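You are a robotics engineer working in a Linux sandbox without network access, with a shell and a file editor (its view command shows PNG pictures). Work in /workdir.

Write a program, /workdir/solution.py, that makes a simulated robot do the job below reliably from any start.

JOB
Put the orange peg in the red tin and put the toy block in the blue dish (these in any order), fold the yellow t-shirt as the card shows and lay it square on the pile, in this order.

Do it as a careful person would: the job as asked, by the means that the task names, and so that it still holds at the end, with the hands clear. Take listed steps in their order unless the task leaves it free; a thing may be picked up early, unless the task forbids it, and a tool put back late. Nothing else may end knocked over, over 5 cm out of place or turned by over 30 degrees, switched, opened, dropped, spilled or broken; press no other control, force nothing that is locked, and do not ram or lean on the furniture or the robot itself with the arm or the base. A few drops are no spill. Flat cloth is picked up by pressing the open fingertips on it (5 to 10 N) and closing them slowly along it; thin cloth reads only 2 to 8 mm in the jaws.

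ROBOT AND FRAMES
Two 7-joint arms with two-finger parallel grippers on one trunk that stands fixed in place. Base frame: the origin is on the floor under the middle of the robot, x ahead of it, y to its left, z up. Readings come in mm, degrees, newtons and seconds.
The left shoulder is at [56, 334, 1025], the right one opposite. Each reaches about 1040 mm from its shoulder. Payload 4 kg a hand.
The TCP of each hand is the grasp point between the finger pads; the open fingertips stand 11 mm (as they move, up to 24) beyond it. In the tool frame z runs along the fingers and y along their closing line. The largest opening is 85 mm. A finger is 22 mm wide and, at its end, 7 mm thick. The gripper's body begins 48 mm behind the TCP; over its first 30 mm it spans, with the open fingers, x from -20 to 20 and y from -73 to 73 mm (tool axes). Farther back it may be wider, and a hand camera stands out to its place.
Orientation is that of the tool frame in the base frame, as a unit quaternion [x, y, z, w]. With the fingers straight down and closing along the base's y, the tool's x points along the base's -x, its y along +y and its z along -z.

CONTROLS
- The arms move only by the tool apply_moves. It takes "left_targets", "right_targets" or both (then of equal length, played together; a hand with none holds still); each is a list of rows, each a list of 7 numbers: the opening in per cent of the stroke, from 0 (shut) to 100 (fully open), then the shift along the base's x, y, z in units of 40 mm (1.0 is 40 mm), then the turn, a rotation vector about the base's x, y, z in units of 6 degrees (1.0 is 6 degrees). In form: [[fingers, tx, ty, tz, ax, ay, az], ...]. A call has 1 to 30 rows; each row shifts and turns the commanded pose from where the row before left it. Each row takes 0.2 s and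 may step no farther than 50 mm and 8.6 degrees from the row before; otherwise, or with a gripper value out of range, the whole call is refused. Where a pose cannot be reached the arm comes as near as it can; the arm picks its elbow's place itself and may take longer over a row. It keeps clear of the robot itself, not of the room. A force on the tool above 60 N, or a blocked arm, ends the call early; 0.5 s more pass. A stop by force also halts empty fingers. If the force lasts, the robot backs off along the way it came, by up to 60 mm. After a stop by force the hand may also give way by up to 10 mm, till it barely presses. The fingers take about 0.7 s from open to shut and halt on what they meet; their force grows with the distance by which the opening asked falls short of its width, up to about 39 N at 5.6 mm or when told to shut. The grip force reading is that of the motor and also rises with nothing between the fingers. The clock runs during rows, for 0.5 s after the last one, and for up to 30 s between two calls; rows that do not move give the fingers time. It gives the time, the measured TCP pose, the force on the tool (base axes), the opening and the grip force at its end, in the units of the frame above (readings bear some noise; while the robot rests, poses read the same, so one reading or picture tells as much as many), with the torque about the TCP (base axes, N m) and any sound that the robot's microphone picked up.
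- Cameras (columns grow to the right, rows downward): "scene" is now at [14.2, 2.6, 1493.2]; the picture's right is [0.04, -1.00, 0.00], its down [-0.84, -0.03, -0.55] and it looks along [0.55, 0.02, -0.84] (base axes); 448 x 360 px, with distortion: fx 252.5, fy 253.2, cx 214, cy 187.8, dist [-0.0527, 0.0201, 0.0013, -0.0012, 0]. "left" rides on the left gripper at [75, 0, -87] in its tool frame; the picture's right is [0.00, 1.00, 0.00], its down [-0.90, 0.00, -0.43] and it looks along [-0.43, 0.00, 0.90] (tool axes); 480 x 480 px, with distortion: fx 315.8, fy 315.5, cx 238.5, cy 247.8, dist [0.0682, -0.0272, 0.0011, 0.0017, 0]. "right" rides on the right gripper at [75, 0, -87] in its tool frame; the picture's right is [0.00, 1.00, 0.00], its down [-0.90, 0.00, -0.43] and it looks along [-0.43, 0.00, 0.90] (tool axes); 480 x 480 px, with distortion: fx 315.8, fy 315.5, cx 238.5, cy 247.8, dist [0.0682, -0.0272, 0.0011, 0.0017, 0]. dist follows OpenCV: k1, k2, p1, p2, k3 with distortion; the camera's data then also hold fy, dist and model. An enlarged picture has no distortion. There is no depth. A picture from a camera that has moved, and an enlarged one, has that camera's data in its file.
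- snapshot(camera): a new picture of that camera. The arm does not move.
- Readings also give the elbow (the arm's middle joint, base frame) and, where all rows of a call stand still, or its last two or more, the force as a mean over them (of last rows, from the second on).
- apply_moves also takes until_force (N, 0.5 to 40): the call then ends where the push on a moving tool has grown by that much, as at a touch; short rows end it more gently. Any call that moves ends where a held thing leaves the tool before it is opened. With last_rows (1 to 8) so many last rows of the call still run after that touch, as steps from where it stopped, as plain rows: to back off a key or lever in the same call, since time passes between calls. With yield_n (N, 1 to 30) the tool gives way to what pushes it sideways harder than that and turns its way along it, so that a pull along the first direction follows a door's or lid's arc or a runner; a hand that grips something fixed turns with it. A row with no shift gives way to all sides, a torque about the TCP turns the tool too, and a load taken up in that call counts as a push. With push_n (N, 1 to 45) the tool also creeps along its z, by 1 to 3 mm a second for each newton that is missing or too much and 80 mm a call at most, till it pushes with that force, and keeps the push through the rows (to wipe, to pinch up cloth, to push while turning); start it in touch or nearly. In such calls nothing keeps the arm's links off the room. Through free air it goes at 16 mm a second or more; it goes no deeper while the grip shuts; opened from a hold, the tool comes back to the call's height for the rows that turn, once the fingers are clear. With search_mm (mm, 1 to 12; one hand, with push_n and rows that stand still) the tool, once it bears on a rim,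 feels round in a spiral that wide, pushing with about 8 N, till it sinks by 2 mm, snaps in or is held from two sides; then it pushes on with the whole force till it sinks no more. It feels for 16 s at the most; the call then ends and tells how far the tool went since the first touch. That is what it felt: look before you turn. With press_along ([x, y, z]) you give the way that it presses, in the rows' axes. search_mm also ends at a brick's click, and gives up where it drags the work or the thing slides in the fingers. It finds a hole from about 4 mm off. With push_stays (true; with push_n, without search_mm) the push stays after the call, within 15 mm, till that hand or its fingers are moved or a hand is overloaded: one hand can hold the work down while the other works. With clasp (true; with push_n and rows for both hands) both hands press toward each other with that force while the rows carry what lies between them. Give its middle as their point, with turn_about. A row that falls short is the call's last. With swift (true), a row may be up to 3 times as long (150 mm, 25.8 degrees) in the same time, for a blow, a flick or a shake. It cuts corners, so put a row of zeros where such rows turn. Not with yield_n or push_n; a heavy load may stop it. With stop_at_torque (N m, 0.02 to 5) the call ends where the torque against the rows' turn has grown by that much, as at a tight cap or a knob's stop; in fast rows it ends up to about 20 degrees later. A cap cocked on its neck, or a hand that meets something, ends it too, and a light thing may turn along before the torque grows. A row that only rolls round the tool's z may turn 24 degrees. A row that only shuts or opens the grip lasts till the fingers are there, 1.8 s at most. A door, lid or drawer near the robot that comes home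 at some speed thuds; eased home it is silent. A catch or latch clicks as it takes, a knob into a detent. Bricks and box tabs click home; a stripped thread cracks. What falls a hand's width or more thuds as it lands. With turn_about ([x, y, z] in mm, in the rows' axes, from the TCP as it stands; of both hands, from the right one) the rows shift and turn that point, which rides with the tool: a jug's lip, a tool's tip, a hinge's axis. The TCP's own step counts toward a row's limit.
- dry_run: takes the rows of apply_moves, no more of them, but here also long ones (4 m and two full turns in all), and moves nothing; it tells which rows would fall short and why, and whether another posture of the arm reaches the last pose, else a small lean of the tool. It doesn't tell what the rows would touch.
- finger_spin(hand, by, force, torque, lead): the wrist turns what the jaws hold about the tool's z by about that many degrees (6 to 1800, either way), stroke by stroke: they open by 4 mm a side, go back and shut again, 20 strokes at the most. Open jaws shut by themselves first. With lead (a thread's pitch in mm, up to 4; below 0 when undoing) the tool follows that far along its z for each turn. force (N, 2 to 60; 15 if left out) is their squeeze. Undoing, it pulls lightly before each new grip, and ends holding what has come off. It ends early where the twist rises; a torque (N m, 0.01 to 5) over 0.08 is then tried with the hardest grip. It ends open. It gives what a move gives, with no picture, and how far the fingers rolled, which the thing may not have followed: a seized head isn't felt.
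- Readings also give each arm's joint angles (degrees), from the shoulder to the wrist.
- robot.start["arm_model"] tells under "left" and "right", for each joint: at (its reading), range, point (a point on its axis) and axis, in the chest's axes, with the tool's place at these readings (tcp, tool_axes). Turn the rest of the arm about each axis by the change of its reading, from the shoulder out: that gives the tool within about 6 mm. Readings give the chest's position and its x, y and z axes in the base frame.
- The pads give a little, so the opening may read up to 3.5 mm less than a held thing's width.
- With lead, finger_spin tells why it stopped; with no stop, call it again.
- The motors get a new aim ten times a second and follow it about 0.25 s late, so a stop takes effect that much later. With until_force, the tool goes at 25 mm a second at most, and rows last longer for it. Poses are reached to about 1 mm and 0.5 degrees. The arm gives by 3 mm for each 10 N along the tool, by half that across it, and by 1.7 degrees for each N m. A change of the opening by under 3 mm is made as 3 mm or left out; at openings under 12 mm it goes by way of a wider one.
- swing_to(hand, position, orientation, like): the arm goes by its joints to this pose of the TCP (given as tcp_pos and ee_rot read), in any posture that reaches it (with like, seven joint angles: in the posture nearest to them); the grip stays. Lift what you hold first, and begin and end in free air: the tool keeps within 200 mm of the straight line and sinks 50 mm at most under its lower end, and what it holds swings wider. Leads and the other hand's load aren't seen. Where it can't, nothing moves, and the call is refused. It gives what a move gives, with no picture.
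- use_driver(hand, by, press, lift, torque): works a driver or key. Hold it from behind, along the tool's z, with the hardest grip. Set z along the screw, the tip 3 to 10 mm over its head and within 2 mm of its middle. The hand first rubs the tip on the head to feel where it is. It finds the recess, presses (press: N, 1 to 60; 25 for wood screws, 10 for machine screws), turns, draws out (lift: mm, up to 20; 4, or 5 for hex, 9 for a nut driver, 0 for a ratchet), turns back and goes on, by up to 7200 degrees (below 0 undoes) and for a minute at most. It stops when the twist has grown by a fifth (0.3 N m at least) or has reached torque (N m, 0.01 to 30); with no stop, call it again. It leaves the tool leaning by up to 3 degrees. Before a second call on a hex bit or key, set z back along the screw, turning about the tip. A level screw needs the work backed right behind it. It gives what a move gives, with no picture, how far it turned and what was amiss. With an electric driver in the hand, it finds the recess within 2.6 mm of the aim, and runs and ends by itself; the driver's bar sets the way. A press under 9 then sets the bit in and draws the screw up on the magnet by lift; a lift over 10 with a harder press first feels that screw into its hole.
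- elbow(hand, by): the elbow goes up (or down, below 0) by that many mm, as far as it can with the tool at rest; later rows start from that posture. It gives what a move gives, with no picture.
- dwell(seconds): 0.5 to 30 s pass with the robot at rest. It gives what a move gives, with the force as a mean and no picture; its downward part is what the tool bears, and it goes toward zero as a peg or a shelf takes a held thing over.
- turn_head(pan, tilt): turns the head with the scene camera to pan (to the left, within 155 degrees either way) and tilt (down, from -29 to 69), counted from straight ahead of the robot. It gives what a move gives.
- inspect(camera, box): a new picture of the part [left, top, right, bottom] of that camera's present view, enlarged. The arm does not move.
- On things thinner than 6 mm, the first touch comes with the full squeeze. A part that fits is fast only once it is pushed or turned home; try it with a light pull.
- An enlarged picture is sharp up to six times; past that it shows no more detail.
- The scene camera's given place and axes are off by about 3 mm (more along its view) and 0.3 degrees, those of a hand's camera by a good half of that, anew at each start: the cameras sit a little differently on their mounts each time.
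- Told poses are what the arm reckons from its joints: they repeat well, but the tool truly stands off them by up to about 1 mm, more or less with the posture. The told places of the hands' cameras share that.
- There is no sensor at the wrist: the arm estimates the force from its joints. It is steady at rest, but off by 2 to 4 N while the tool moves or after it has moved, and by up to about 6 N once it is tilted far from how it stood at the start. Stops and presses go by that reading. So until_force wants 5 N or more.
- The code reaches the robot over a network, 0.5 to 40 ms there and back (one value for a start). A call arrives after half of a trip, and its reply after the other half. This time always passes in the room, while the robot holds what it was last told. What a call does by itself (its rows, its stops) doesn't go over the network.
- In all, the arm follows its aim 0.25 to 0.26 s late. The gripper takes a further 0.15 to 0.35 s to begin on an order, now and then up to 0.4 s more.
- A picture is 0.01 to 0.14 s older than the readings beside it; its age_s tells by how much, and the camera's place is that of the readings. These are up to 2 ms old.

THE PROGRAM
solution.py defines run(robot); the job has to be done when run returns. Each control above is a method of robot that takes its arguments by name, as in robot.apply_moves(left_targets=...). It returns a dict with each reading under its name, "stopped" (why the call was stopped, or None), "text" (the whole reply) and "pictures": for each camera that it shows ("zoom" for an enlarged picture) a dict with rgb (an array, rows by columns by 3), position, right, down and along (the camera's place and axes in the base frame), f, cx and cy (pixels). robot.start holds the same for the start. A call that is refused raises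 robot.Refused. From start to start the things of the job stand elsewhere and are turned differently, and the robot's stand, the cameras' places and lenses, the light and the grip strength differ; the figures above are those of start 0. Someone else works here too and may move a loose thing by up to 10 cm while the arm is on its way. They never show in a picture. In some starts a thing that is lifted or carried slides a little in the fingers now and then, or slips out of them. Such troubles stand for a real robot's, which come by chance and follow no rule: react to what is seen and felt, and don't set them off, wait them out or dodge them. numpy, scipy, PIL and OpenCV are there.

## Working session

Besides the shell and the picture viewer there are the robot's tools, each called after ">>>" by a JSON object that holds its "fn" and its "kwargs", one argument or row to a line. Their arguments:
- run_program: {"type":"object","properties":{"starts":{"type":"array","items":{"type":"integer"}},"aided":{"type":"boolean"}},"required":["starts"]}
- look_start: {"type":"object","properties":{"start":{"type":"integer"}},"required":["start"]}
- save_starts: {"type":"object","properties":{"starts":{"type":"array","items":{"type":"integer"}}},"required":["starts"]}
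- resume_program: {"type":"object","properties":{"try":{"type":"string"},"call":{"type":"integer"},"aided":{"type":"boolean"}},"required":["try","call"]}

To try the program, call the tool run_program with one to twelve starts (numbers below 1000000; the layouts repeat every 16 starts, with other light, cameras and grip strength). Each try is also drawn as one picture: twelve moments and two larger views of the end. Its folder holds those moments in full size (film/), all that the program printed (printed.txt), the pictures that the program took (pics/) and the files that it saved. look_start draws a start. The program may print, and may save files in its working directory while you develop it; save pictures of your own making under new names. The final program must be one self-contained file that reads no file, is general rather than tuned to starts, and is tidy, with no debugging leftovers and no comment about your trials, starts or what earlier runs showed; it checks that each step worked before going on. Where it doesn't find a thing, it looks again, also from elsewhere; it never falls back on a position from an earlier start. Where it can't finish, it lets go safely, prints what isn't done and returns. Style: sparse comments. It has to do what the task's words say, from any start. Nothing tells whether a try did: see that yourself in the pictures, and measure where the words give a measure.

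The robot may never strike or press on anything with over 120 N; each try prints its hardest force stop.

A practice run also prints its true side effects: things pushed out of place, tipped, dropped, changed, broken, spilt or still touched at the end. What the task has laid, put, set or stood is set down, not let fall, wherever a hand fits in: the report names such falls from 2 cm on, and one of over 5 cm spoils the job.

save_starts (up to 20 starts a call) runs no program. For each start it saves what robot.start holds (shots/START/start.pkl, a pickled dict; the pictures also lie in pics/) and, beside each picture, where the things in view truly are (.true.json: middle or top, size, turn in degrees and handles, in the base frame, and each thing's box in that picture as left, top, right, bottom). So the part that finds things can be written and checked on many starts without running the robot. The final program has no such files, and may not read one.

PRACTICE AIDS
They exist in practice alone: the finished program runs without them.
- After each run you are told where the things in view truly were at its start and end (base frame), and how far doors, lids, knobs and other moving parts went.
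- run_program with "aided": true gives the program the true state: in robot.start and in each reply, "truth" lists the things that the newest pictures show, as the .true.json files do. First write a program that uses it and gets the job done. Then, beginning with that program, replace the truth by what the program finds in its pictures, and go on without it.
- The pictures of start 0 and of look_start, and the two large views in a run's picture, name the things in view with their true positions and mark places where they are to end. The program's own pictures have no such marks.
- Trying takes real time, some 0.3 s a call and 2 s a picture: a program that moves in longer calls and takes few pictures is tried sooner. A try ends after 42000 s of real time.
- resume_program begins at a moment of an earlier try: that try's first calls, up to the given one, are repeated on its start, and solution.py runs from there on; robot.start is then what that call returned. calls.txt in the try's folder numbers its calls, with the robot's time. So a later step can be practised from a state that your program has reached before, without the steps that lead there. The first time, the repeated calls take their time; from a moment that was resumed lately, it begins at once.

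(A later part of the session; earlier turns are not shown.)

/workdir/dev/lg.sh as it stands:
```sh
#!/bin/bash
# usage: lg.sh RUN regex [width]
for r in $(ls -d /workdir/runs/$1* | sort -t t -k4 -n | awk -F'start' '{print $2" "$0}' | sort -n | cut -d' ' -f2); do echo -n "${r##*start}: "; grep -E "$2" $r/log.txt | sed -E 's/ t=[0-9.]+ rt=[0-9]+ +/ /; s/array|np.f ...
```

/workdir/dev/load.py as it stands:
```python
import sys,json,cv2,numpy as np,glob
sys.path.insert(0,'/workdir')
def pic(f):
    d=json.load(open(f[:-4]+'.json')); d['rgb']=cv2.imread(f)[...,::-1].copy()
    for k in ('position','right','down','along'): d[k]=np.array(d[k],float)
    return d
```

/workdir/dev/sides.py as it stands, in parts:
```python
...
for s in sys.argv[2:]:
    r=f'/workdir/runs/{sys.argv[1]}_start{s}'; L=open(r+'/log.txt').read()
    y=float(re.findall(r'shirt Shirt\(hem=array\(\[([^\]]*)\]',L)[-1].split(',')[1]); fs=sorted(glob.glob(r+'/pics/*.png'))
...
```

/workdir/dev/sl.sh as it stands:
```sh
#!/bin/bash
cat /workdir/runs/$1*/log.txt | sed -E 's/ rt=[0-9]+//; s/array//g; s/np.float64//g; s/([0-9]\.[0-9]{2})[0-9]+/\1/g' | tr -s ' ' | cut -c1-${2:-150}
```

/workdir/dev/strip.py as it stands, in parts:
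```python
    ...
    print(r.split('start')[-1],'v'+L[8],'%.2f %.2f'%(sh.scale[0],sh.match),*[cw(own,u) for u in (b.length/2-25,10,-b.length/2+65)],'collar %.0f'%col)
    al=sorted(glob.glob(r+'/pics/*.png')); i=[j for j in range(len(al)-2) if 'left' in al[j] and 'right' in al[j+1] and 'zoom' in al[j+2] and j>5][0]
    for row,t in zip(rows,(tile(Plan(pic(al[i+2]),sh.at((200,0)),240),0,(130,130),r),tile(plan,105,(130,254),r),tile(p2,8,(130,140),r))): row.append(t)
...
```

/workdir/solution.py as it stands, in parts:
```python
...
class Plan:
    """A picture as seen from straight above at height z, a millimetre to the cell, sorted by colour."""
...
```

>>> {"fn": "run_program", "kwargs": {
  "starts": [55,56,57,59,60,61,62,63,64,66,67,74]
}}

```text
start 55: the program ran to its end; ended at 314 s after 197 calls; force stops 0; side effects: none; picture: runs/056_start55/film.png
truly, at the start (base frame, mm): orange peg middle [493.0, 303.0, 748.0], turned -118.0 degrees; red tin top [614.0, 363.0, 744.0], turned 75.0 degrees; toy block middle [586.0, -161.0, 756.0], turned 158.0 degrees; blue dish top [695.0, -370.0, 744.0], turned -90.0 degrees; yellow t-shirt middle [625.0, 40.0, 742.0], its own corners (two of the hem, then the upper outer ends) [[420.0, 191.0, 742.0], [420.0, -111.0, 743.0], [726.0, -190.0, 743.0], [726.0, 270.0, 743.0]], the middle of its top edge [805.0, 40.0, 742.0], 100% lying open; folded green t-shirt middle [530.0, -330.0, 791.0], turned -90.0 degrees; folded cream t-shirt middle [532.0, -325.0, 770.0], turned -89.0 degrees; folded blue t-shirt middle [527.0, -331.0, 750.0], turned -91.0 degrees; red tin middle [614.0, 363.0, 760.0], turned 75.0 degrees; blue dish middle [695.0, -370.0, 750.0], turned -90.0 degrees
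truly, at the end (base frame, mm): orange peg middle [618.0, 363.0, 752.0], turned -179.0 degrees; red tin top [614.0, 363.0, 744.0], turned 75.0 degrees; toy block middle [693.0, -370.0, 760.0], turned 177.0 degrees; blue dish top [695.0, -370.0, 744.0], turned -90.0 degrees; yellow t-shirt middle [491.0, -298.0, 821.0], its own corners (two of the hem, then the upper outer ends) [[585.0, -303.0, 817.0], [474.0, -345.0, 802.0], [517.0, -284.0, 820.0], [503.0, -334.0, 823.0]], the middle of its top edge [590.0, -320.0, 810.0], 23% lying open; folded green t-shirt middle [530.0, -330.0, 791.0], turned -90.0 degrees; folded cream t-shirt middle [532.0, -325.0, 770.0], turned -89.0 degrees; folded blue t-shirt middle [527.0, -331.0, 750.0], turned -91.0 degrees; red tin middle [614.0, 363.0, 760.0], turned 75.0 degrees; blue dish middle [695.0, -370.0, 750.0], turned -90.0 degrees
Not done: folding the t-shirt on to the pile (the t-shirt lies on the pile, but its size or an edge is 38 mm off).

start 56: the program ran to its end; ended at 317 s after 197 calls; force stops 0; side effects: none; picture: runs/056_start56/film.png
truly, at the start (base frame, mm): orange peg middle [476.0, 276.0, 748.0], turned -175.0 degrees; red tin top [655.0, 335.0, 744.0], turned -90.0 degrees; toy block middle [749.0, -312.0, 756.0], turned 1.0 degrees; blue dish top [695.0, -420.0, 744.0], turned -90.0 degrees; yellow t-shirt middle [625.0, -10.0, 742.0], its own corners (two of the hem, then the upper outer ends) [[420.0, 141.0, 742.0], [420.0, -161.0, 743.0], [726.0, -240.0, 743.0], [726.0, 220.0, 743.0]], the middle of its top edge [805.0, -10.0, 742.0], 100% lying open; folded green t-shirt middle [530.0, -380.0, 791.0], turned -90.0 degrees; red tin middle [655.0, 335.0, 760.0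], turned -90.0 degrees; folded cream t-shirt middle [532.0, -375.0, 770.0], turned -89.0 degrees; folded blue t-shirt middle [527.0, -381.0, 750.0], turned -91.0 degrees; blue dish middle [695.0, -420.0, 750.0], turned -90.0 degrees
truly, at the end (base frame, mm): orange peg middle [659.0, 331.0, 752.0], turned -177.0 degrees; red tin top [655.0, 335.0, 744.0], turned -90.0 degrees; toy block middle [694.0, -419.0, 760.0], turned 82.0 degrees; blue dish top [695.0, -420.0, 744.0], turned -90.0 degrees; yellow t-shirt middle [513.0, -378.0, 814.0], its own corners (two of the hem, then the upper outer ends) [[606.0, -372.0, 814.0], [591.0, -420.0, 812.0], [508.0, -346.0, 810.0], [508.0, -424.0, 822.0]], the middle of its top edge [609.0, -375.0, 816.0], 27% lying open; folded green t-shirt middle [531.0, -380.0, 791.0], turned -90.0 degrees; folded cream t-shirt middle [532.0, -375.0, 770.0], turned -89.0 degrees; folded blue t-shirt middle [527.0, -381.0, 750.0], turned -91.0 degrees; blue dish middle [695.0, -420.0, 750.0], turned -90.0 degrees; red tin middle [655.0, 335.0, 760.0], turned -90.0 degrees

start 57: the program ran to its end; ended at 299 s after 189 calls; force stops 0; side effects: none; picture: runs/056_start57/film.png
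truly, at the start (base frame, mm): orange peg middle [451.0, 206.0, 748.0], turned -103.0 degrees; red tin top [655.0, 285.0, 744.0], turned -90.0 degrees; toy block middle [728.0, -353.0, 756.0], turned 131.0 degrees; blue dish top [695.0, -470.0, 744.0], turned -90.0 degrees; yellow t-shirt middle [626.0, -39.0, 742.0], its own corners (two of the hem, then the upper outer ends) [[418.0, 107.0, 742.0], [424.0, -194.0, 742.0], [732.0, -267.0, 743.0], [722.0, 193.0, 743.0]], the middle of its top edge [806.0, -35.0, 742.0], 100% lying open; red tin middle [655.0, 285.0, 760.0], turned -90.0 degrees; folded green t-shirt middle [531.0, -430.0, 791.0], turned -90.0 degrees; folded cream t-shirt middle [532.0, -425.0, 770.0], turned -89.0 degrees; folded blue t-shirt middle [527.0, -431.0, 750.0], turned -91.0 degrees; blue dish middle [695.0, -470.0, 750.0], turned -90.0 degrees
truly, at the end (base frame, mm): orange peg middle [657.0, 286.0, 752.0], turned 171.0 degrees; red tin top [655.0, 285.0, 744.0], turned -90.0 degrees; toy block middle [696.0, -470.0, 760.0], turned 78.0 degrees; blue dish top [695.0, -470.0, 744.0], turned -90.0 degrees; yellow t-shirt middle [507.0, -437.0, 813.0], its own corners (two of the hem, then the upper outer ends) [[593.0, -409.0, 813.0], [583.0, -473.0, 812.0], [517.0, -412.0, 806.0], [511.0, -471.0, 812.0]], the middle of its top edge [597.0, -446.0, 812.0], 28% lying open; folded green t-shirt middle [530.0, -430.0, 791.0], turned -90.0 degrees; folded cream t-shirt middle [532.0, -425.0, 770.0], turned -89.0 degrees; folded blue t-shirt middle [527.0, -431.0, 750.0], turned -91.0 degrees; blue dish middle [695.0, -470.0, 750.0], turned -90.0 degrees; red tin middle [655.0, 285.0, 760.0], turned -90.0 degrees

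start 59: the program ran to its end; ended at 300 s after 187 calls; force stops 0; side effects: none; picture: runs/056_start59/film.png
truly, at the start (base frame, mm): orange peg middle [473.0, 322.0, 748.0], turned -24.0 degrees; red tin top [655.0, 385.0, 744.0], turned -90.0 degrees; toy block middle [561.0, -155.0, 756.0], turned -71.0 degrees; blue dish top [770.0, -289.0, 744.0], turned 100.0 degrees; yellow t-shirt middle [625.0, 40.0, 742.0], its own corners (two of the hem, then the upper outer ends) [[420.0, 191.0, 742.0], [420.0, -111.0, 743.0], [726.0, -190.0, 743.0], [726.0, 270.0, 743.0]], the middle of its top edge [805.0, 40.0, 742.0], 100% lying open; folded green t-shirt middle [530.0, -330.0, 791.0], turned -90.0 degrees; folded cream t-shirt middle [532.0, -325.0, 770.0], turned -89.0 degrees; folded blue t-shirt middle [527.0, -331.0, 750.0], turned -91.0 degrees; red tin middle [655.0, 385.0, 760.0], turned -90.0 degrees; blue dish middle [770.0, -289.0, 750.0], turned 100.0 degrees
truly, at the end (base frame, mm): orange peg middle [655.0, 384.0, 752.0], turned 9.0 degrees; red tin top [655.0, 385.0, 744.0], turned -90.0 degrees; toy block middle [772.0, -291.0, 760.0], turned -86.0 degrees; blue dish top [770.0, -289.0, 744.0], turned 100.0 degrees; yellow t-shirt middle [522.0, -330.0, 816.0], its own corners (two of the hem, then the upper outer ends) [[602.0, -314.0, 818.0], [592.0, -373.0, 809.0], [532.0, -296.0, 808.0], [528.0, -361.0, 818.0]], the middle of its top edge [611.0, -323.0, 816.0], 26% lying open; folded green t-shirt middle [530.0, -330.0, 791.0], turned -90.0 degrees; folded cream t-shirt middle [532.0, -325.0, 770.0], turned -89.0 degrees; folded blue t-shirt middle [527.0, -331.0, 750.0], turned -91.0 degrees; red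 tin middle [655.0, 385.0, 760.0], turned -90.0 degrees

start 60: the program ran to its end; ended at 320 s after 202 calls; force stops 0; side effects: none; picture: runs/056_start60/film.png
truly, at the start (base frame, mm): orange peg middle [522.0, 347.0, 748.0], turned -69.0 degrees; red tin top [655.0, 385.0, 744.0], turned -90.0 degrees; toy block middle [722.0, -219.0, 756.0], turned 92.0 degrees; blue dish top [744.0, -325.0, 744.0], turned -180.0 degrees; yellow t-shirt middle [624.0, 67.0, 742.0], its own corners (two of the hem, then the upper outer ends) [[416.0, 213.0, 742.0], [422.0, -88.0, 742.0], [730.0, -161.0, 743.0], [720.0, 299.0, 743.0]], the middle of its top edge [804.0, 71.0, 742.0], 100% lying open; red tin middle [655.0, 385.0, 760.0], turned -90.0 degrees; folded green t-shirt middle [546.0, -338.0, 791.0], turned -86.0 degrees; folded cream t-shirt middle [546.0, -330.0, 770.0], turned -85.0 degrees; folded blue t-shirt middle [542.0, -338.0, 750.0], turned -87.0 degrees
truly, at the end (base frame, mm): orange peg middle [656.0, 382.0, 752.0], turned 0.0 degrees; red tin top [655.0, 385.0, 744.0], turned -90.0 degrees; toy block middle [743.0, -326.0, 760.0], turned 91.0 degrees; blue dish top [744.0, -325.0, 744.0], turned -180.0 degrees; yellow t-shirt middle [533.0, -345.0, 813.0], its own corners (two of the hem, then the upper outer ends) [[610.0, -326.0, 809.0], [621.0, -383.0, 810.0], [524.0, -314.0, 806.0], [524.0, -361.0, 809.0]], the middle of its top edge [636.0, -338.0, 803.0], 29% lying open; folded green t-shirt middle [545.0, -338.0, 791.0], turned -86.0 degrees; folded cream t-shirt middle [546.0, -330.0, 770.0], turned -85.0 degrees; folded blue t-shirt middle [541.0, -338.0, 750.0], turned -87.0 degrees; red tin middle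 [655.0, 385.0, 760.0], turned -90.0 degrees

start 61: the program ran to its end; ended at 326 s after 204 calls; force stops 0; side effects: none; picture: runs/056_start61/film.png
truly, at the start (base frame, mm): orange peg middle [599.0, 328.0, 748.0], turned 24.0 degrees; red tin top [568.0, 482.0, 744.0], turned -106.0 degrees; toy block middle [725.0, -205.0, 756.0], turned 108.0 degrees; blue dish top [695.0, -320.0, 744.0], turned -90.0 degrees; yellow t-shirt middle [625.0, 90.0, 742.0], its own corners (two of the hem, then the upper outer ends) [[420.0, 241.0, 742.0], [420.0, -61.0, 743.0], [726.0, -140.0, 743.0], [726.0, 320.0, 743.0]], the middle of its top edge [805.0, 90.0, 742.0], 100% lying open; red tin middle [568.0, 482.0, 760.0], turned -106.0 degrees; folded green t-shirt middle [531.0, -280.0, 791.0], turned -90.0 degrees; folded cream t-shirt middle [532.0, -275.0, 770.0], turned -89.0 degrees; folded blue t-shirt middle [527.0, -281.0, 750.0], turned -91.0 degrees
truly, at the end (base frame, mm): orange peg middle [570.0, 481.0, 752.0], turned 16.0 degrees; red tin top [568.0, 482.0, 744.0], turned -106.0 degrees; toy block middle [699.0, -322.0, 760.0], turned 92.0 degrees; blue dish top [695.0, -320.0, 744.0], turned -90.0 degrees; yellow t-shirt middle [529.0, -279.0, 817.0], its own corners (two of the hem, then the upper outer ends) [[590.0, -259.0, 817.0], [601.0, -308.0, 816.0], [542.0, -257.0, 807.0], [524.0, -299.0, 810.0]], the middle of its top edge [620.0, -285.0, 811.0], 26% lying open; red tin middle [568.0, 482.0, 760.0], turned -106.0 degrees; folded green t-shirt middle [531.0, -280.0, 791.0], turned -90.0 degrees; folded cream t-shirt middle [532.0, -275.0, 770.0], turned -89.0 degrees; folded blue t-shirt middle [527.0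, -281.0, 750.0], turned -91.0 degrees; blue dish middle [695.0, -320.0, 750.0], turned -90.0 degrees

start 62: the program ran to its end; ended at 303 s after 189 calls; force stops 0; side effects: none; picture: runs/056_start62/film.png
truly, at the start (base frame, mm): orange peg middle [550.0, 394.0, 748.0], turned -68.0 degrees; red tin top [655.0, 435.0, 744.0], turned -90.0 degrees; toy block middle [727.0, -188.0, 756.0], turned 77.0 degrees; blue dish top [695.0, -320.0, 744.0], turned -90.0 degrees; yellow t-shirt middle [622.0, 119.0, 742.0], its own corners (two of the hem, then the upper outer ends) [[415.0, 267.0, 742.0], [419.0, -34.0, 742.0], [726.0, -110.0, 743.0], [720.0, 350.0, 743.0]], the middle of its top edge [802.0, 121.0, 742.0], 100% lying open; folded green t-shirt middle [530.0, -280.0, 791.0], turned -90.0 degrees; folded cream t-shirt middle [532.0, -275.0, 770.0], turned -89.0 degrees; red tin middle [655.0, 435.0, 760.0], turned -90.0 degrees; folded blue t-shirt middle [527.0, -281.0, 750.0], turned -91.0 degrees; blue dish middle [695.0, -320.0, 750.0], turned -90.0 degrees
truly, at the end (base frame, mm): orange peg middle [657.0, 432.0, 752.0], turned 5.0 degrees; red tin top [655.0, 435.0, 744.0], turned -90.0 degrees; toy block middle [695.0, -320.0, 760.0], turned 91.0 degrees; blue dish top [695.0, -320.0, 744.0], turned -90.0 degrees; yellow t-shirt middle [513.0, -283.0, 815.0], its own corners (two of the hem, then the upper outer ends) [[596.0, -258.0, 809.0], [600.0, -325.0, 812.0], [504.0, -260.0, 806.0], [515.0, -311.0, 818.0]], the middle of its top edge [606.0, -283.0, 808.0], 27% lying open; red tin middle [655.0, 435.0, 760.0], turned -90.0 degrees; folded green t-shirt middle [530.0, -280.0, 791.0], turned -90.0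 degrees; folded cream t-shirt middle [532.0, -275.0, 770.0], turned -89.0 degrees; folded blue t-shirt middle [527.0, -281.0, 750.0], turned -91.0 degrees; blue dish middle [695.0, -320.0, 750.0], turned -90.0 degrees
Not done: folding the t-shirt on to the pile (the t-shirt lies on the pile, but its size or an edge is 26 mm off).

start 63: the program ran to its end; ended at 297 s after 187 calls; force stops 0; side effects: none; picture: runs/056_start63/film.png
truly, at the start (base frame, mm): orange peg middle [517.0, 438.0, 748.0], turned 131.0 degrees; red tin top [655.0, 385.0, 744.0], turned -90.0 degrees; toy block middle [728.0, -273.0, 756.0], turned -43.0 degrees; blue dish top [695.0, -370.0, 744.0], turned -90.0 degrees; yellow t-shirt middle [633.0, 57.0, 742.0], its own corners (two of the hem, then the upper outer ends) [[441.0, 224.0, 742.0], [416.0, -76.0, 742.0], [714.0, -180.0, 743.0], [752.0, 279.0, 743.0]], the middle of its top edge [812.0, 43.0, 742.0], 100% lying open; red tin middle [655.0, 385.0, 760.0], turned -90.0 degrees; folded green t-shirt middle [530.0, -330.0, 791.0], turned -90.0 degrees; folded cream t-shirt middle [532.0, -325.0, 770.0], turned -89.0 degrees; folded blue t-shirt middle [527.0, -331.0, 750.0], turned -91.0 degrees
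truly, at the end (base frame, mm): orange peg middle [658.0, 386.0, 752.0], turned -177.0 degrees; red tin top [655.0, 385.0, 744.0], turned -90.0 degrees; toy block middle [695.0, -370.0, 760.0], turned -94.0 degrees; blue dish top [695.0, -370.0, 744.0], turned -90.0 degrees; yellow t-shirt middle [514.0, -341.0, 815.0], its own corners (two of the hem, then the upper outer ends) [[598.0, -313.0, 809.0], [595.0, -375.0, 809.0], [506.0, -315.0, 808.0], [518.0, -368.0, 819.0]], the middle of its top edge [604.0, -336.0, 812.0], 28% lying open; folded green t-shirt middle [530.0, -330.0, 791.0], turned -90.0 degrees; folded cream t-shirt middle [532.0, -325.0, 770.0], turned -89.0 degrees; folded blue t-shirt middle [527.0, -331.0, 750.0], turned -91.0 degrees; red tin middle [655.0, 385.0, 760.0], turned -90.0 degrees; blue dish middle [695.0, -370.0, 750.0], turned -90.0 degrees

start 64: the program ran to its end; ended at 300 s after 187 calls; force stops 0; side effects: none; picture: runs/056_start64/film.png
truly, at the start (base frame, mm): orange peg middle [529.0, 347.0, 748.0], turned -12.0 degrees; red tin top [655.0, 435.0, 744.0], turned -90.0 degrees; toy block middle [752.0, -198.0, 756.0], turned -147.0 degrees; blue dish top [695.0, -320.0, 744.0], turned -90.0 degrees; yellow t-shirt middle [640.0, 113.0, 742.0], its own corners (two of the hem, then the upper outer ends) [[443.0, 274.0, 742.0], [427.0, -27.0, 742.0], [729.0, -123.0, 743.0], [753.0, 337.0, 743.0]], the middle of its top edge [820.0, 103.0, 742.0], 100% lying open; folded green t-shirt middle [530.0, -280.0, 791.0], turned -90.0 degrees; folded cream t-shirt middle [532.0, -275.0, 770.0], turned -89.0 degrees; folded blue t-shirt middle [527.0, -281.0, 750.0], turned -91.0 degrees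; red tin middle [655.0, 435.0, 760.0], turned -90.0 degrees
truly, at the end (base frame, mm): orange peg middle [655.0, 434.0, 752.0], turned 14.0 degrees; red tin top [655.0, 435.0, 744.0], turned -90.0 degrees; toy block middle [694.0, -319.0, 760.0], turned -179.0 degrees; blue dish top [695.0, -320.0, 744.0], turned -90.0 degrees; yellow t-shirt middle [506.0, -274.0, 815.0], its own corners (two of the hem, then the upper outer ends) [[599.0, -253.0, 810.0], [578.0, -310.0, 813.0], [479.0, -256.0, 806.0], [490.0, -291.0, 809.0]], the middle of its top edge [605.0, -277.0, 814.0], 27% lying open; red tin middle [655.0, 435.0, 760.0], turned -90.0 degrees; folded green t-shirt middle [530.0, -280.0, 791.0], turned -90.0 degrees; folded cream t-shirt middle [532.0, -275.0, 770.0], turned -89.0 degrees; folded blue t-shirt middle [527.0, -281.0, 750.0], turned -91.0 degrees; blue dish middle [695.0, -320.0, 750.0], turned -90.0 degrees

start 66: the program ran to its end; ended at 303 s after 187 calls; force stops 0; side effects: none; picture: runs/056_start66/film.png
truly, at the start (base frame, mm): orange peg middle [471.0, 388.0, 748.0], turned 29.0 degrees; red tin top [655.0, 385.0, 744.0], turned -90.0 degrees; toy block middle [770.0, -219.0, 756.0], turned -109.0 degrees; blue dish top [695.0, -370.0, 744.0], turned -90.0 degrees; yellow t-shirt middle [641.0, 57.0, 742.0], its own corners (two of the hem, then the upper outer ends) [[442.0, 215.0, 742.0], [430.0, -85.0, 742.0], [732.0, -177.0, 743.0], [751.0, 283.0, 743.0]], the middle of its top edge [821.0, 49.0, 742.0], 100% lying open; folded green t-shirt middle [530.0, -330.0, 791.0], turned -90.0 degrees; folded cream t-shirt middle [532.0, -325.0, 770.0], turned -89.0 degrees; folded blue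 t-shirt middle [527.0, -331.0, 750.0], turned -91.0 degrees; blue dish middle [695.0, -370.0, 750.0], turned -90.0 degrees; red tin middle [655.0, 385.0, 760.0], turned -90.0 degrees
truly, at the end (base frame, mm): orange peg middle [658.0, 385.0, 752.0], turned 5.0 degrees; red tin top [655.0, 385.0, 744.0], turned -90.0 degrees; toy block middle [693.0, -372.0, 760.0], turned -93.0 degrees; blue dish top [695.0, -370.0, 744.0], turned -90.0 degrees; yellow t-shirt middle [531.0, -326.0, 815.0], its own corners (two of the hem, then the upper outer ends) [[601.0, -296.0, 819.0], [606.0, -373.0, 816.0], [537.0, -297.0, 811.0], [547.0, -348.0, 816.0]], the middle of its top edge [613.0, -336.0, 810.0], 27% lying open; folded green t-shirt middle [530.0, -330.0, 791.0], turned -90.0 degrees; folded cream t-shirt middle [532.0, -325.0, 770.0], turned -89.0 degrees; folded blue t-shirt middle [527.0, -331.0, 750.0], turned -91.0 degrees; red tin middle [655.0, 385.0, 760.0], turned -90.0 degrees; blue dish middle [695.0, -370.0, 750.0], turned -90.0 degrees

start 67: the program ran to its end; ended at 325 s after 202 calls; force stops 0; side effects: none; picture: runs/056_start67/film.png
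truly, at the start (base frame, mm): orange peg middle [500.0, 358.0, 748.0], turned 108.0 degrees; red tin top [705.0, 385.0, 744.0], turned -90.0 degrees; toy block middle [663.0, -162.0, 756.0], turned 6.0 degrees; blue dish top [745.0, -370.0, 744.0], turned -90.0 degrees; yellow t-shirt middle [688.0, 54.0, 742.0], its own corners (two of the hem, then the upper outer ends) [[482.0, 203.0, 742.0], [484.0, -98.0, 743.0], [790.0, -176.0, 743.0], [787.0, 285.0, 743.0]], the middle of its top edge [868.0, 55.0, 742.0], 100% lying open; folded green t-shirt middle [580.0, -330.0, 791.0], turned -90.0 degrees; folded cream t-shirt middle [582.0, -325.0, 770.0], turned -89.0 degrees; folded blue t-shirt middle [577.0, -331.0, 750.0], turned -91.0 degrees; blue dish middle [745.0, -370.0, 750.0], turned -90.0 degrees
truly, at the end (base frame, mm): orange peg middle [708.0, 382.0, 752.0], turned -172.0 degrees; red tin top [705.0, 385.0, 744.0], turned -90.0 degrees; toy block middle [744.0, -370.0, 760.0], turned 87.0 degrees; blue dish top [745.0, -370.0, 744.0], turned -90.0 degrees; yellow t-shirt middle [564.0, -324.0, 814.0], its own corners (two of the hem, then the upper outer ends) [[648.0, -305.0, 810.0], [634.0, -357.0, 810.0], [569.0, -294.0, 809.0], [578.0, -348.0, 822.0]], the middle of its top edge [658.0, -341.0, 809.0], 27% lying open; folded green t-shirt middle [580.0, -330.0, 791.0], turned -90.0 degrees; folded cream t-shirt middle [582.0, -325.0, 770.0], turned -89.0 degrees; folded blue t-shirt middle [577.0, -331.0, 750.0], turned -91.0 degrees; red tin middle [705.0, 385.0, 760.0], turned -90.0 degrees; blue dish middle [745.0, -370.0, 750.0], turned -90.0 degrees

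start 74: the program ran to its end; ended at 297 s after 187 calls; force stops 0; side effects: none; picture: runs/056_start74/film.png
truly, at the start (base frame, mm): orange peg middle [478.0, 402.0, 748.0], turned 177.0 degrees; red tin top [655.0, 285.0, 744.0], turned -90.0 degrees; toy block middle [766.0, -326.0, 756.0], turned 104.0 degrees; blue dish top [695.0, -470.0, 744.0], turned -90.0 degrees; yellow t-shirt middle [639.0, -38.0, 742.0], its own corners (two of the hem, then the upper outer ends) [[437.0, 116.0, 742.0], [431.0, -185.0, 742.0], [735.0, -270.0, 743.0], [744.0, 190.0, 743.0]], the middle of its top edge [819.0, -42.0, 742.0], 100% lying open; folded green t-shirt middle [531.0, -430.0, 791.0], turned -90.0 degrees; folded cream t-shirt middle [532.0, -425.0, 770.0], turned -89.0 degrees; folded blue t-shirt middle [527.0, -431.0, 750.0], turned -91.0 degrees; red tin middle [655.0, 285.0, 760.0], turned -90.0 degrees; blue dish middle [695.0, -470.0, 750.0], turned -90.0 degrees
truly, at the end (base frame, mm): orange peg middle [659.0, 282.0, 752.0], turned 170.0 degrees; red tin top [655.0, 285.0, 744.0], turned -90.0 degrees; toy block middle [696.0, -473.0, 760.0], turned -12.0 degrees; blue dish top [695.0, -470.0, 744.0], turned -90.0 degrees; yellow t-shirt middle [534.0, -437.0, 815.0], its own corners (two of the hem, then the upper outer ends) [[612.0, -415.0, 810.0], [595.0, -489.0, 808.0], [537.0, -408.0, 808.0], [531.0, -465.0, 812.0]], the middle of its top edge [630.0, -443.0, 809.0], 26% lying open; folded green t-shirt middle [530.0, -430.0, 791.0], turned -90.0 degrees; folded cream t-shirt middle [532.0, -425.0, 770.0], turned -89.0 degrees; folded blue t-shirt middle [527.0, -431.0, 750.0], turned -91.0 degrees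; blue dish middle [695.0, -470.0, 750.0], turned -90.0 degrees; red tin middle [655.0, 285.0, 760.0], turned -90.0 degrees
```

```bash
cd /workdir && cat dev/rep.sh; dev/rep.sh 056 2>&1 | cut -c1-240
```

```text
#!/bin/bash
cd /workdir; dev/lg.sh $1 '^variant|^strip|^bundle|MISS|NOT|BACK|AGAIN|TROUBLE|!!|^before' ${2:-200} x | sed -E 's/(strip|bundle) [^;]*, ([0-9]+)\.[0-9]* ?, ([0-9]+)\.[0-9]* ;/\2x\3;/g; s/variant /v/' > /tmp/l.txt
python3 dev/fin.py $1 | sed -E 's/^[^ ]*start//; s/out near.far.right.left//; s/ pile.*//; s/size //; s/ x /x/' > /tmp/f.txt; paste -d' ' /tmp/l.txt <(cut -d' ' -f2- /tmp/f.txt) | tr -s ' '; python3 dev/strip.py $1; python3 -c "
import cv2,numpy as np
a,b=cv2.imread('/tmp/a.png'),cv2.imread('/tmp/b.png')
cv2.imwrite('/tmp/a.png',np.vstack([a,cv2.copyMakeBorder(b,0,0,0,a.shape[1]-b.shape[1],0)]))"
55: v0 ;408x183;216x210;before 38. -25. -16. 14. ;TROUBLE folding the t-shirt on to the pil [ 36 -16 -24 17] 211x179 turn -18 fill 0.76
56: v0 ;398x175;210x180;before 13. -0. -10. 8. ; [ 8 1 -2 14] 196x187 turn -7 fill 0.89
57: v0 ;407x190;214x202; [15 -9 6 12] 199x192 turn -8 fill 0.90
59: v0 ;399x181;216x190; [-6 12 10 10] 184x192 turn -12 fill 0.90
60: v0 ;AGAIN ;396x184;213x199; [-1 8 10 6] 200x198 turn -3 fill 0.90
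61: v0 ;AGAIN ;405x185;221x194; [-19 12 -2 18] 186x200 turn -5 fill 0.88
62: v0 ;390x183;209x192;TROUBLE folding the t-shirt on to the pile: the t-shirt lies on the [ 6 -3 6 21] 193x204 turn -6 fill 0.88
63: v0 ;387x185;196x196; [-1 -7 18 6] 188x203 turn -1 fill 0.89
64: v0 ;390x182;197x195; [12 -4 -7 23] 195x196 turn -6 fill 0.87
66: v0 ;395x190;212x200; [-17 8 -1 15] 190x196 turn 0 fill 0.91
67: v0 ;AGAIN ;393x186;207x191; [ 2 -8 -5 15] 190x192 turn -5 fill 0.89
74: v0 ;405x184;221x194; [-20 15 8 11] 187x196 turn -6 fill 0.89
55 v0 0.96 0.96 -1/169 -1/182 3/172 collar 22
56 v0 0.96 0.96 -1/155 0/174 -5/169 collar 7
57 v0 0.96 0.96 4/170 -0/190 3/178 collar -5
59 v0 0.96 0.97 1/171 -0/180 -11/155 collar 12
60 v0 0.95 0.97 1/163 0/184 3/180 collar -6
61 v0 0.96 0.96 -0/161 1/183 4/183 collar 1
62 v0 0.96 0.96 3/160 0/183 3/179 collar 3
63 v0 0.95 0.97 0/167 0/185 -2/181 collar -5
64 v0 0.95 0.97 2/156 -1/181 -0/177 collar 7
66 v0 0.95 0.97 -0/168 0/191 0/188 collar -1
67 v0 0.94 0.96 1/162 0/185 2/181 collar -6
74 v0 0.96 0.95 2/161 -0/184 3/179 collar -4
```

View /tmp/a.png

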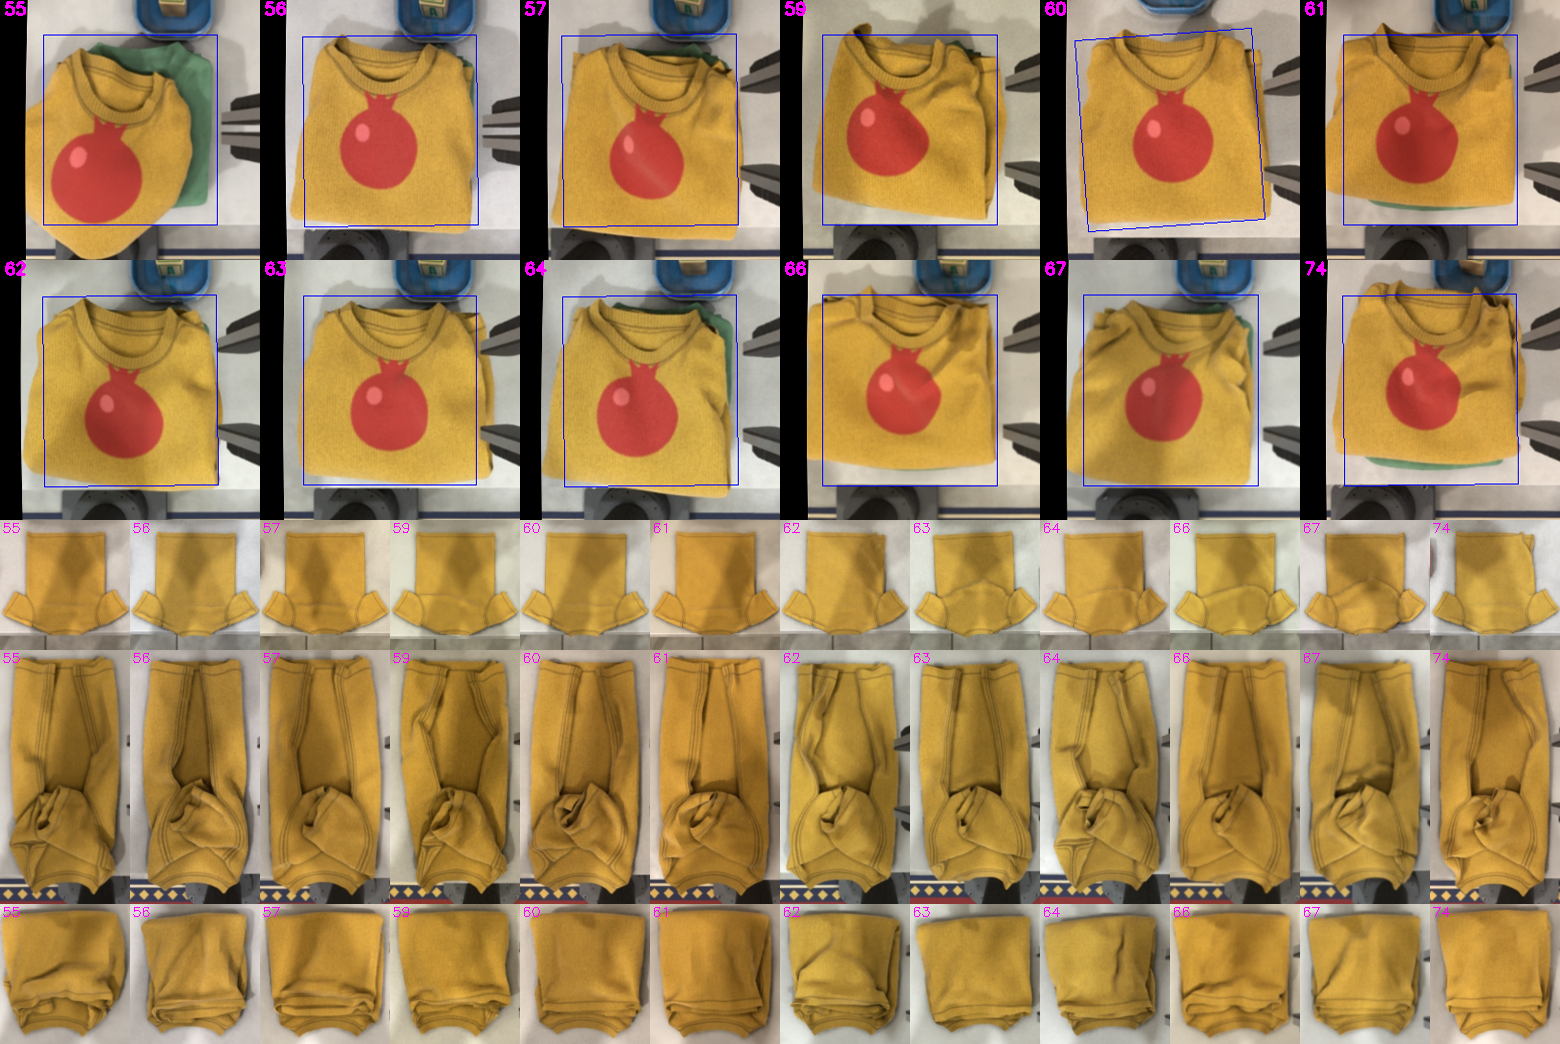

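```bash
cd /workdir && for s in 55 56 59 64 57 60 61 62 63 66 67 74; do echo "$s $(grep -E '^(drawn|offset|side|over|behind)' runs/056_start$s/log.txt | sed -E 's/ t=.*//; s/offset //; s/drawn/D/; s/np.float64//g' | tr '\n' ' ' | tr -s ' ')"; done; ls runs/056_start62 runs/056_start62/film; ls runs/056_start62/pics | grep png | tr '\n' ' '; cat dev/fin.py
```

```text
55 [7.5, 4.5] side 140 230 [4.5] side 80 216 [-6.5] D [-33. 19. 0.] side 80 86 side 149 234 [-3.5] side 89 219 [-11.5] D [-30. -26. 0.] side 91 93 over 4 behind 0 
56 [4.5, 5.5] side 143 234 [0.5] side 76 214 [-10.5] D [-36. 29. 0.] side 76 85 side 149 232 [-1.5] side 80 212 [-9.5] D [-36. -29. 0.] side 80 91 over 4 behind 0 
59 [-4.5, 2.5] side 145 230 [-4.5] side 83 223 [-12.5] D [-34. 19. 0.] side 84 85 side 146 230 [5.5] side 86 218 [-15.5] D [-27. -26. 0.] side 87 94 over 4 behind 0 
64 [-3.5, -0.5] side 144 230 [-4.5] side 79 213 [-10.5] D [-23. 26. 0.] side 78 87 side 147 225 [2.5] side 81 216 [-16.5] D [-15. -24. 0.] side 82 94 over -7 behind 0 
57 [10.5, 9.5] side 142 231 [4.5] side 84 223 [-5.5] D [-35. 12. 0.] side 84 89 side 147 232 [-1.5] side 90 208 [-8.5] D [-37. -32. 0.] side 90 99 over 2 behind 0 
60 [7.5, 3.5] side 146 232 [5.5] side 79 213 [-8.5] D [-34. 27. 0.] side 79 90 side 149 233 [-6.5] side 82 214 [-10.5] D [-30. -29. 0.] side 83 92 over 6 behind 0 
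61 [-0.5, 2.5] side 142 231 [-1.5] side 79 215 [-9.5] D [-36. 25. 0.] side 78 88 side 144 231 [4.5] side 84 217 [-16.5] D [-27. -29. 0.] side 84 97 over 7 behind 0 
62 [3.5, 12.5] side 141 230 [-9.5] side 70 217 [-1.5] D [-37. 15. 0.] side 70 85 side 146 230 [9.5] side 88 214 [-8.5] D [-26. -24. 0.] side 89 101 over -0 behind 73 
63 [1.5, 2.5] side 147 225 [1.5] side 82 215 [-11.5] D [-27. 19. 0.] side 82 92 side 146 225 [0.5] side 89 210 [-11.5] D [-29. -27. 0.] side 89 94 over -9 behind 0 
66 [4.5, 7.5] side 144 221 [-1.5] side 83 210 [-6.5] D [-27. 17. 0.] side 84 92 side 147 229 [3.5] side 86 213 [-8.5] D [-30. -24. 0.] side 86 95 over -2 behind 0 
67 [3.5, 8.5] side 144 221 [-7.5] side 78 210 [-7.5] D [-31. 18. 0.] side 78 87 side 145 222 [6.5] side 84 218 [-10.5] D [-15. -14. 0.] side 84 94 over -9 behind 0 
74 [0.5, 7.5] side 144 232 [-4.5] side 76 222 [-8.5] D [-37. 18. 0.] side 77 88 side 143 233 [4.5] side 89 210 [-12.5] D [-27. -35. 0.] side 88 95 over 11 behind 0 
runs/056_start62:
calls.txt
film
film.png
log.txt
pics
printed.txt
solution.py

runs/056_start62/film:
00_0s.png
01_16s.png
02_40s.png
03_58s.png
04_75s.png
05_99s.png
06_121s.png
07_154s.png
08_181s.png
09_214s.png
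10_266s.png
11_303s.png
000_left.png 000_right.png 000_scene.png 002_scene.png 009_zoom.png 010_zoom.png 011_zoom.png 013_left.png 015_left.png 019_left.png 027_left.png 035_left.png 036_left.png 039_zoom.png 040_zoom.png 041_zoom.png 043_right.png 046_right.png 049_right.png 056_right.png 065_right.png 066_right.png 069_zoom.png 071_right.png 074_right.png 076_zoom.png 077_zoom.png 078_zoom.png 083_left.png 084_right.png 101_zoom.png 102_zoom.png 107_left.png 119_zoom.png 124_left.png 135_zoom.png 136_zoom.png 141_right.png 153_zoom.png 158_right.png 169_zoom.png 172_right.png 183_left.png 184_right.png 192_right.png 194_zoom.png 197_right.png 199_right.png 209_zoom.png 211_zoom.png 220_zoom.png 223_right.png import sys,re; sys.path[:0]=['/workdir/dev','/workdir']
from load import *
from solution import *
from numpy import array
# usage: fin.py RUN [cols] [size]: final plans with the pile's outline; prints edge offsets (near, far, right, left)
cols=int(sys.argv[2]) if len(sys.argv)>2 else 6; S=int(sys.argv[3]) if len(sys.argv)>3 else 260
ims=[]
for r in [r for k in sys.argv[1].split(',') for r in sorted(glob.glob(f'/workdir/runs/{k}'+('' if 'start' in k else '*')),key=lambda r:int(r.split('start')[-1]))]:
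    L=open(r+'/log.txt').read(); m=re.findall(r'^pile (Box\(.*\)) t=',L,re.M)
    if not m or '\nend ' not in L: print(r,'no end'); continue
    pile=eval(m[-1]); p=pic(sorted(glob.glob(r+'/pics/*right.png'))[-1])
    plan=Plan(p,pile.middle,135,pile.middle[2]+10); c=plan.points(plan.shirt())
    own=(c-pile.middle)@np.stack([pile.axis,across(pile.axis)],1)
    ext=np.r_[-own[:,0].min()-pile.length/2,own[:,0].max()-pile.length/2,-own[:,1].min()-pile.width/2,own[:,1].max()-pile.width/2]
    b=box_round(c).along(X)
    print(r.split('/')[-1],'out near/far/right/left',ext.round().astype(int),'size %d x %d'%(b.length,b.width),'turn %.0f'%(bearing(b.axis)-bearing(pile.axis)),'fill %.2f'%(len(c)/b.length/b.width), 'pile %d x %d'%(pile.length,pile.width))
    im=np.ascontiguousarray(plan.rgb[...,::-1]); im=cv2.convertScaleAbs(im,alpha=min(2,225/max(1,np.percentile(im[...,2],97))))
    cv2.polylines(im,[np.int32((pile.corners()[:,:2]-plan.corner)[:,::-1])],True,(255,0,0),1)
    im=cv2.resize(im[::-1,::-1],(S,S),interpolation=cv2.INTER_CUBIC); cv2.putText(im,r.split('start')[-1],(4,14),0,0.55,(255,0,255),2); ims.append(im)
while len(ims)%cols: ims.append(ims[0]*0)
cv2.imwrite('/tmp/a.png',np.vstack([np.hstack(ims[i:i+cols]) for i in range(0,len(ims),cols)]))
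```

```bash
cd /workdir && cat dev/load.py | head -30; cat > dev/seq.py <<'P'
import sys,re; sys.path[:0]=['/workdir/dev','/workdir']
from load import *
from solution import *
# usage: seq.py RUN starts...: the side folds, stage by stage, near the collar
rows=[]
for s in sys.argv[2:]:
    r=f'/workdir/runs/{sys.argv[1]}_start{s}'; L=open(r+'/log.txt').read()
    edge,lane=map(float,re.findall(r'^edge (\S+) lane (\S+)',L,re.M)[0])
    fs=sorted(glob.glob(r+'/pics/*.png')); k=[i for i,f in enumerate(fs) if 'left' in f and 'right' in fs[min(i+1,len(fs)-1)] and i>3][0]
    z=[f for f in fs[k:] if 'zoom' in f]; z=[z[i] for i in (1,2,3,5,6)]
    row=[]
    for f in z:
        im=Plan(pic(f),np.array([edge+100,lane+40,0]),200).rgb[60:320][::-1,::-1,::-1].copy()
        im=cv2.convertScaleAbs(im,alpha=min(2,225/max(1,np.percentile(im[...,2],97)))); row.append(cv2.resize(im,None,fx=.78,fy=.78,interpolation=cv2.INTER_AREA))
    row=np.hstack(row); cv2.putText(row,s,(4,14),0,.55,(255,0,255),2); rows.append(row)
cv2.imwrite('/tmp/a.png',np.vstack(rows))
P
python3 dev/seq.py 056 55 56 59 64 60
```

```text
import sys,json,cv2,numpy as np,glob
sys.path.insert(0,'/workdir')
def pic(f):
    d=json.load(open(f[:-4]+'.json')); d['rgb']=cv2.imread(f)[...,::-1].copy()
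    for k in ('position','right','down','along'): d[k]=np.array(d[k],float)
    return d
```

View /tmp/a.png

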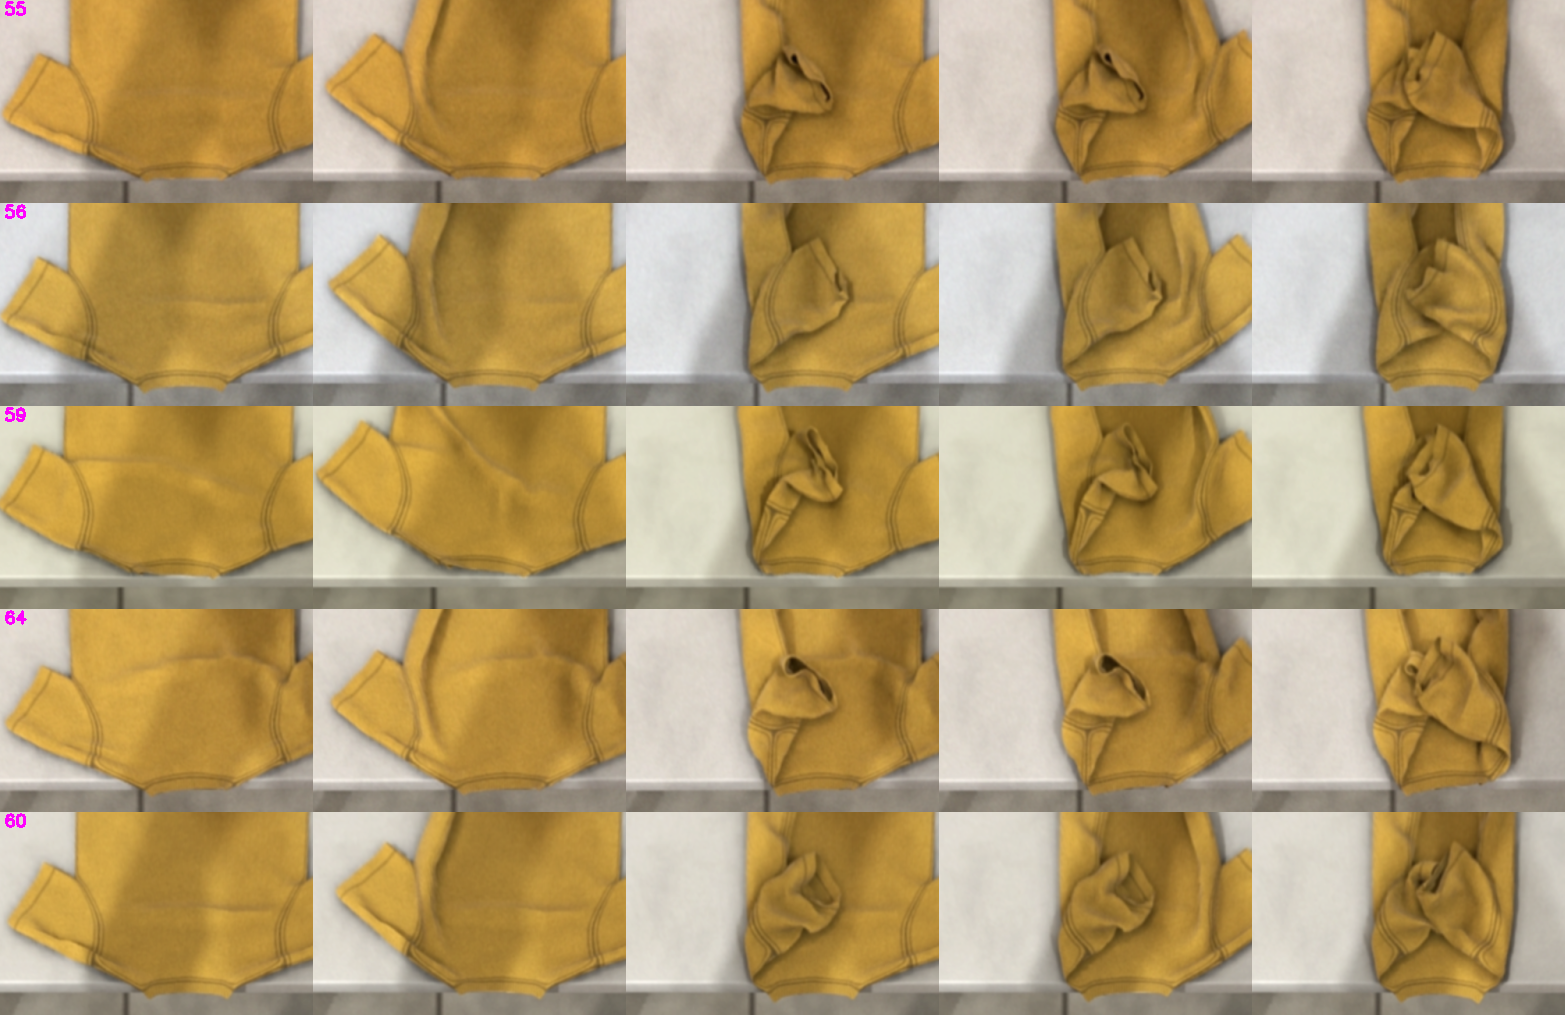

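```bash
cd /workdir && dev/rep.sh 044 2>&1 | cut -c1-200 | head -12; grep -h drawn runs/04[5-9]*/log.txt | cut -c1-40
```

```text
41: v1 ;386x171;193x183;before -3. -2. -11. 12. ; [-7 -6 -2 10] 187x181 turn -5 fill 0.91
43: v1 ;397x184;219x197; [-8 1 4 14] 192x183 turn -10 fill 0.81
45: v2 ;392x177;208x181;before -4. 3. -16. 1. ; [ -8 -13 4 2] 176x187 turn -2 fill 0.90
46: v0 ;388x172;207x186; [-10 8 5 4] 190x187 turn -3 fill 0.90
47: v1 ;395x170;210x180; [-3 -3 2 6] 189x187 turn -1 fill 0.89
48: v3 ;397x167;207x182;TROUBLE folding the t-shirt on to the pile: the t-shirt does not lie front u no end
50: v1 ;393x190;206x213;before -2. 19. -16. 18. ;TROUBLE folding the t-shirt on to the pile: the t- [ -5 -11 21 18] 184x221 turn 2 fill 0.81
51: v3 ;398x155;200x176; [ -1 -10 4 -2] 186x181 turn -1 fill 0.90
52: v3 ;396x180;202x188;before 15. 1. -25. 5. ; [ 15 -24 1 4] 187x188 turn -4 fill 0.92
53: v2 ;398x167;208x176; [-4 -5 -2 -1] 184x175 turn -3 fill 0.94
54: v2 ;AGAIN ;397x163;208x177;before -2. -0. -10. 4. ; [-10 0 0 4] 184x183 turn -3 fill 0.90
58: v3 ;399x168;218x183; [-11 5 3 -1] 192x183 turn 1 fill 0.88
```

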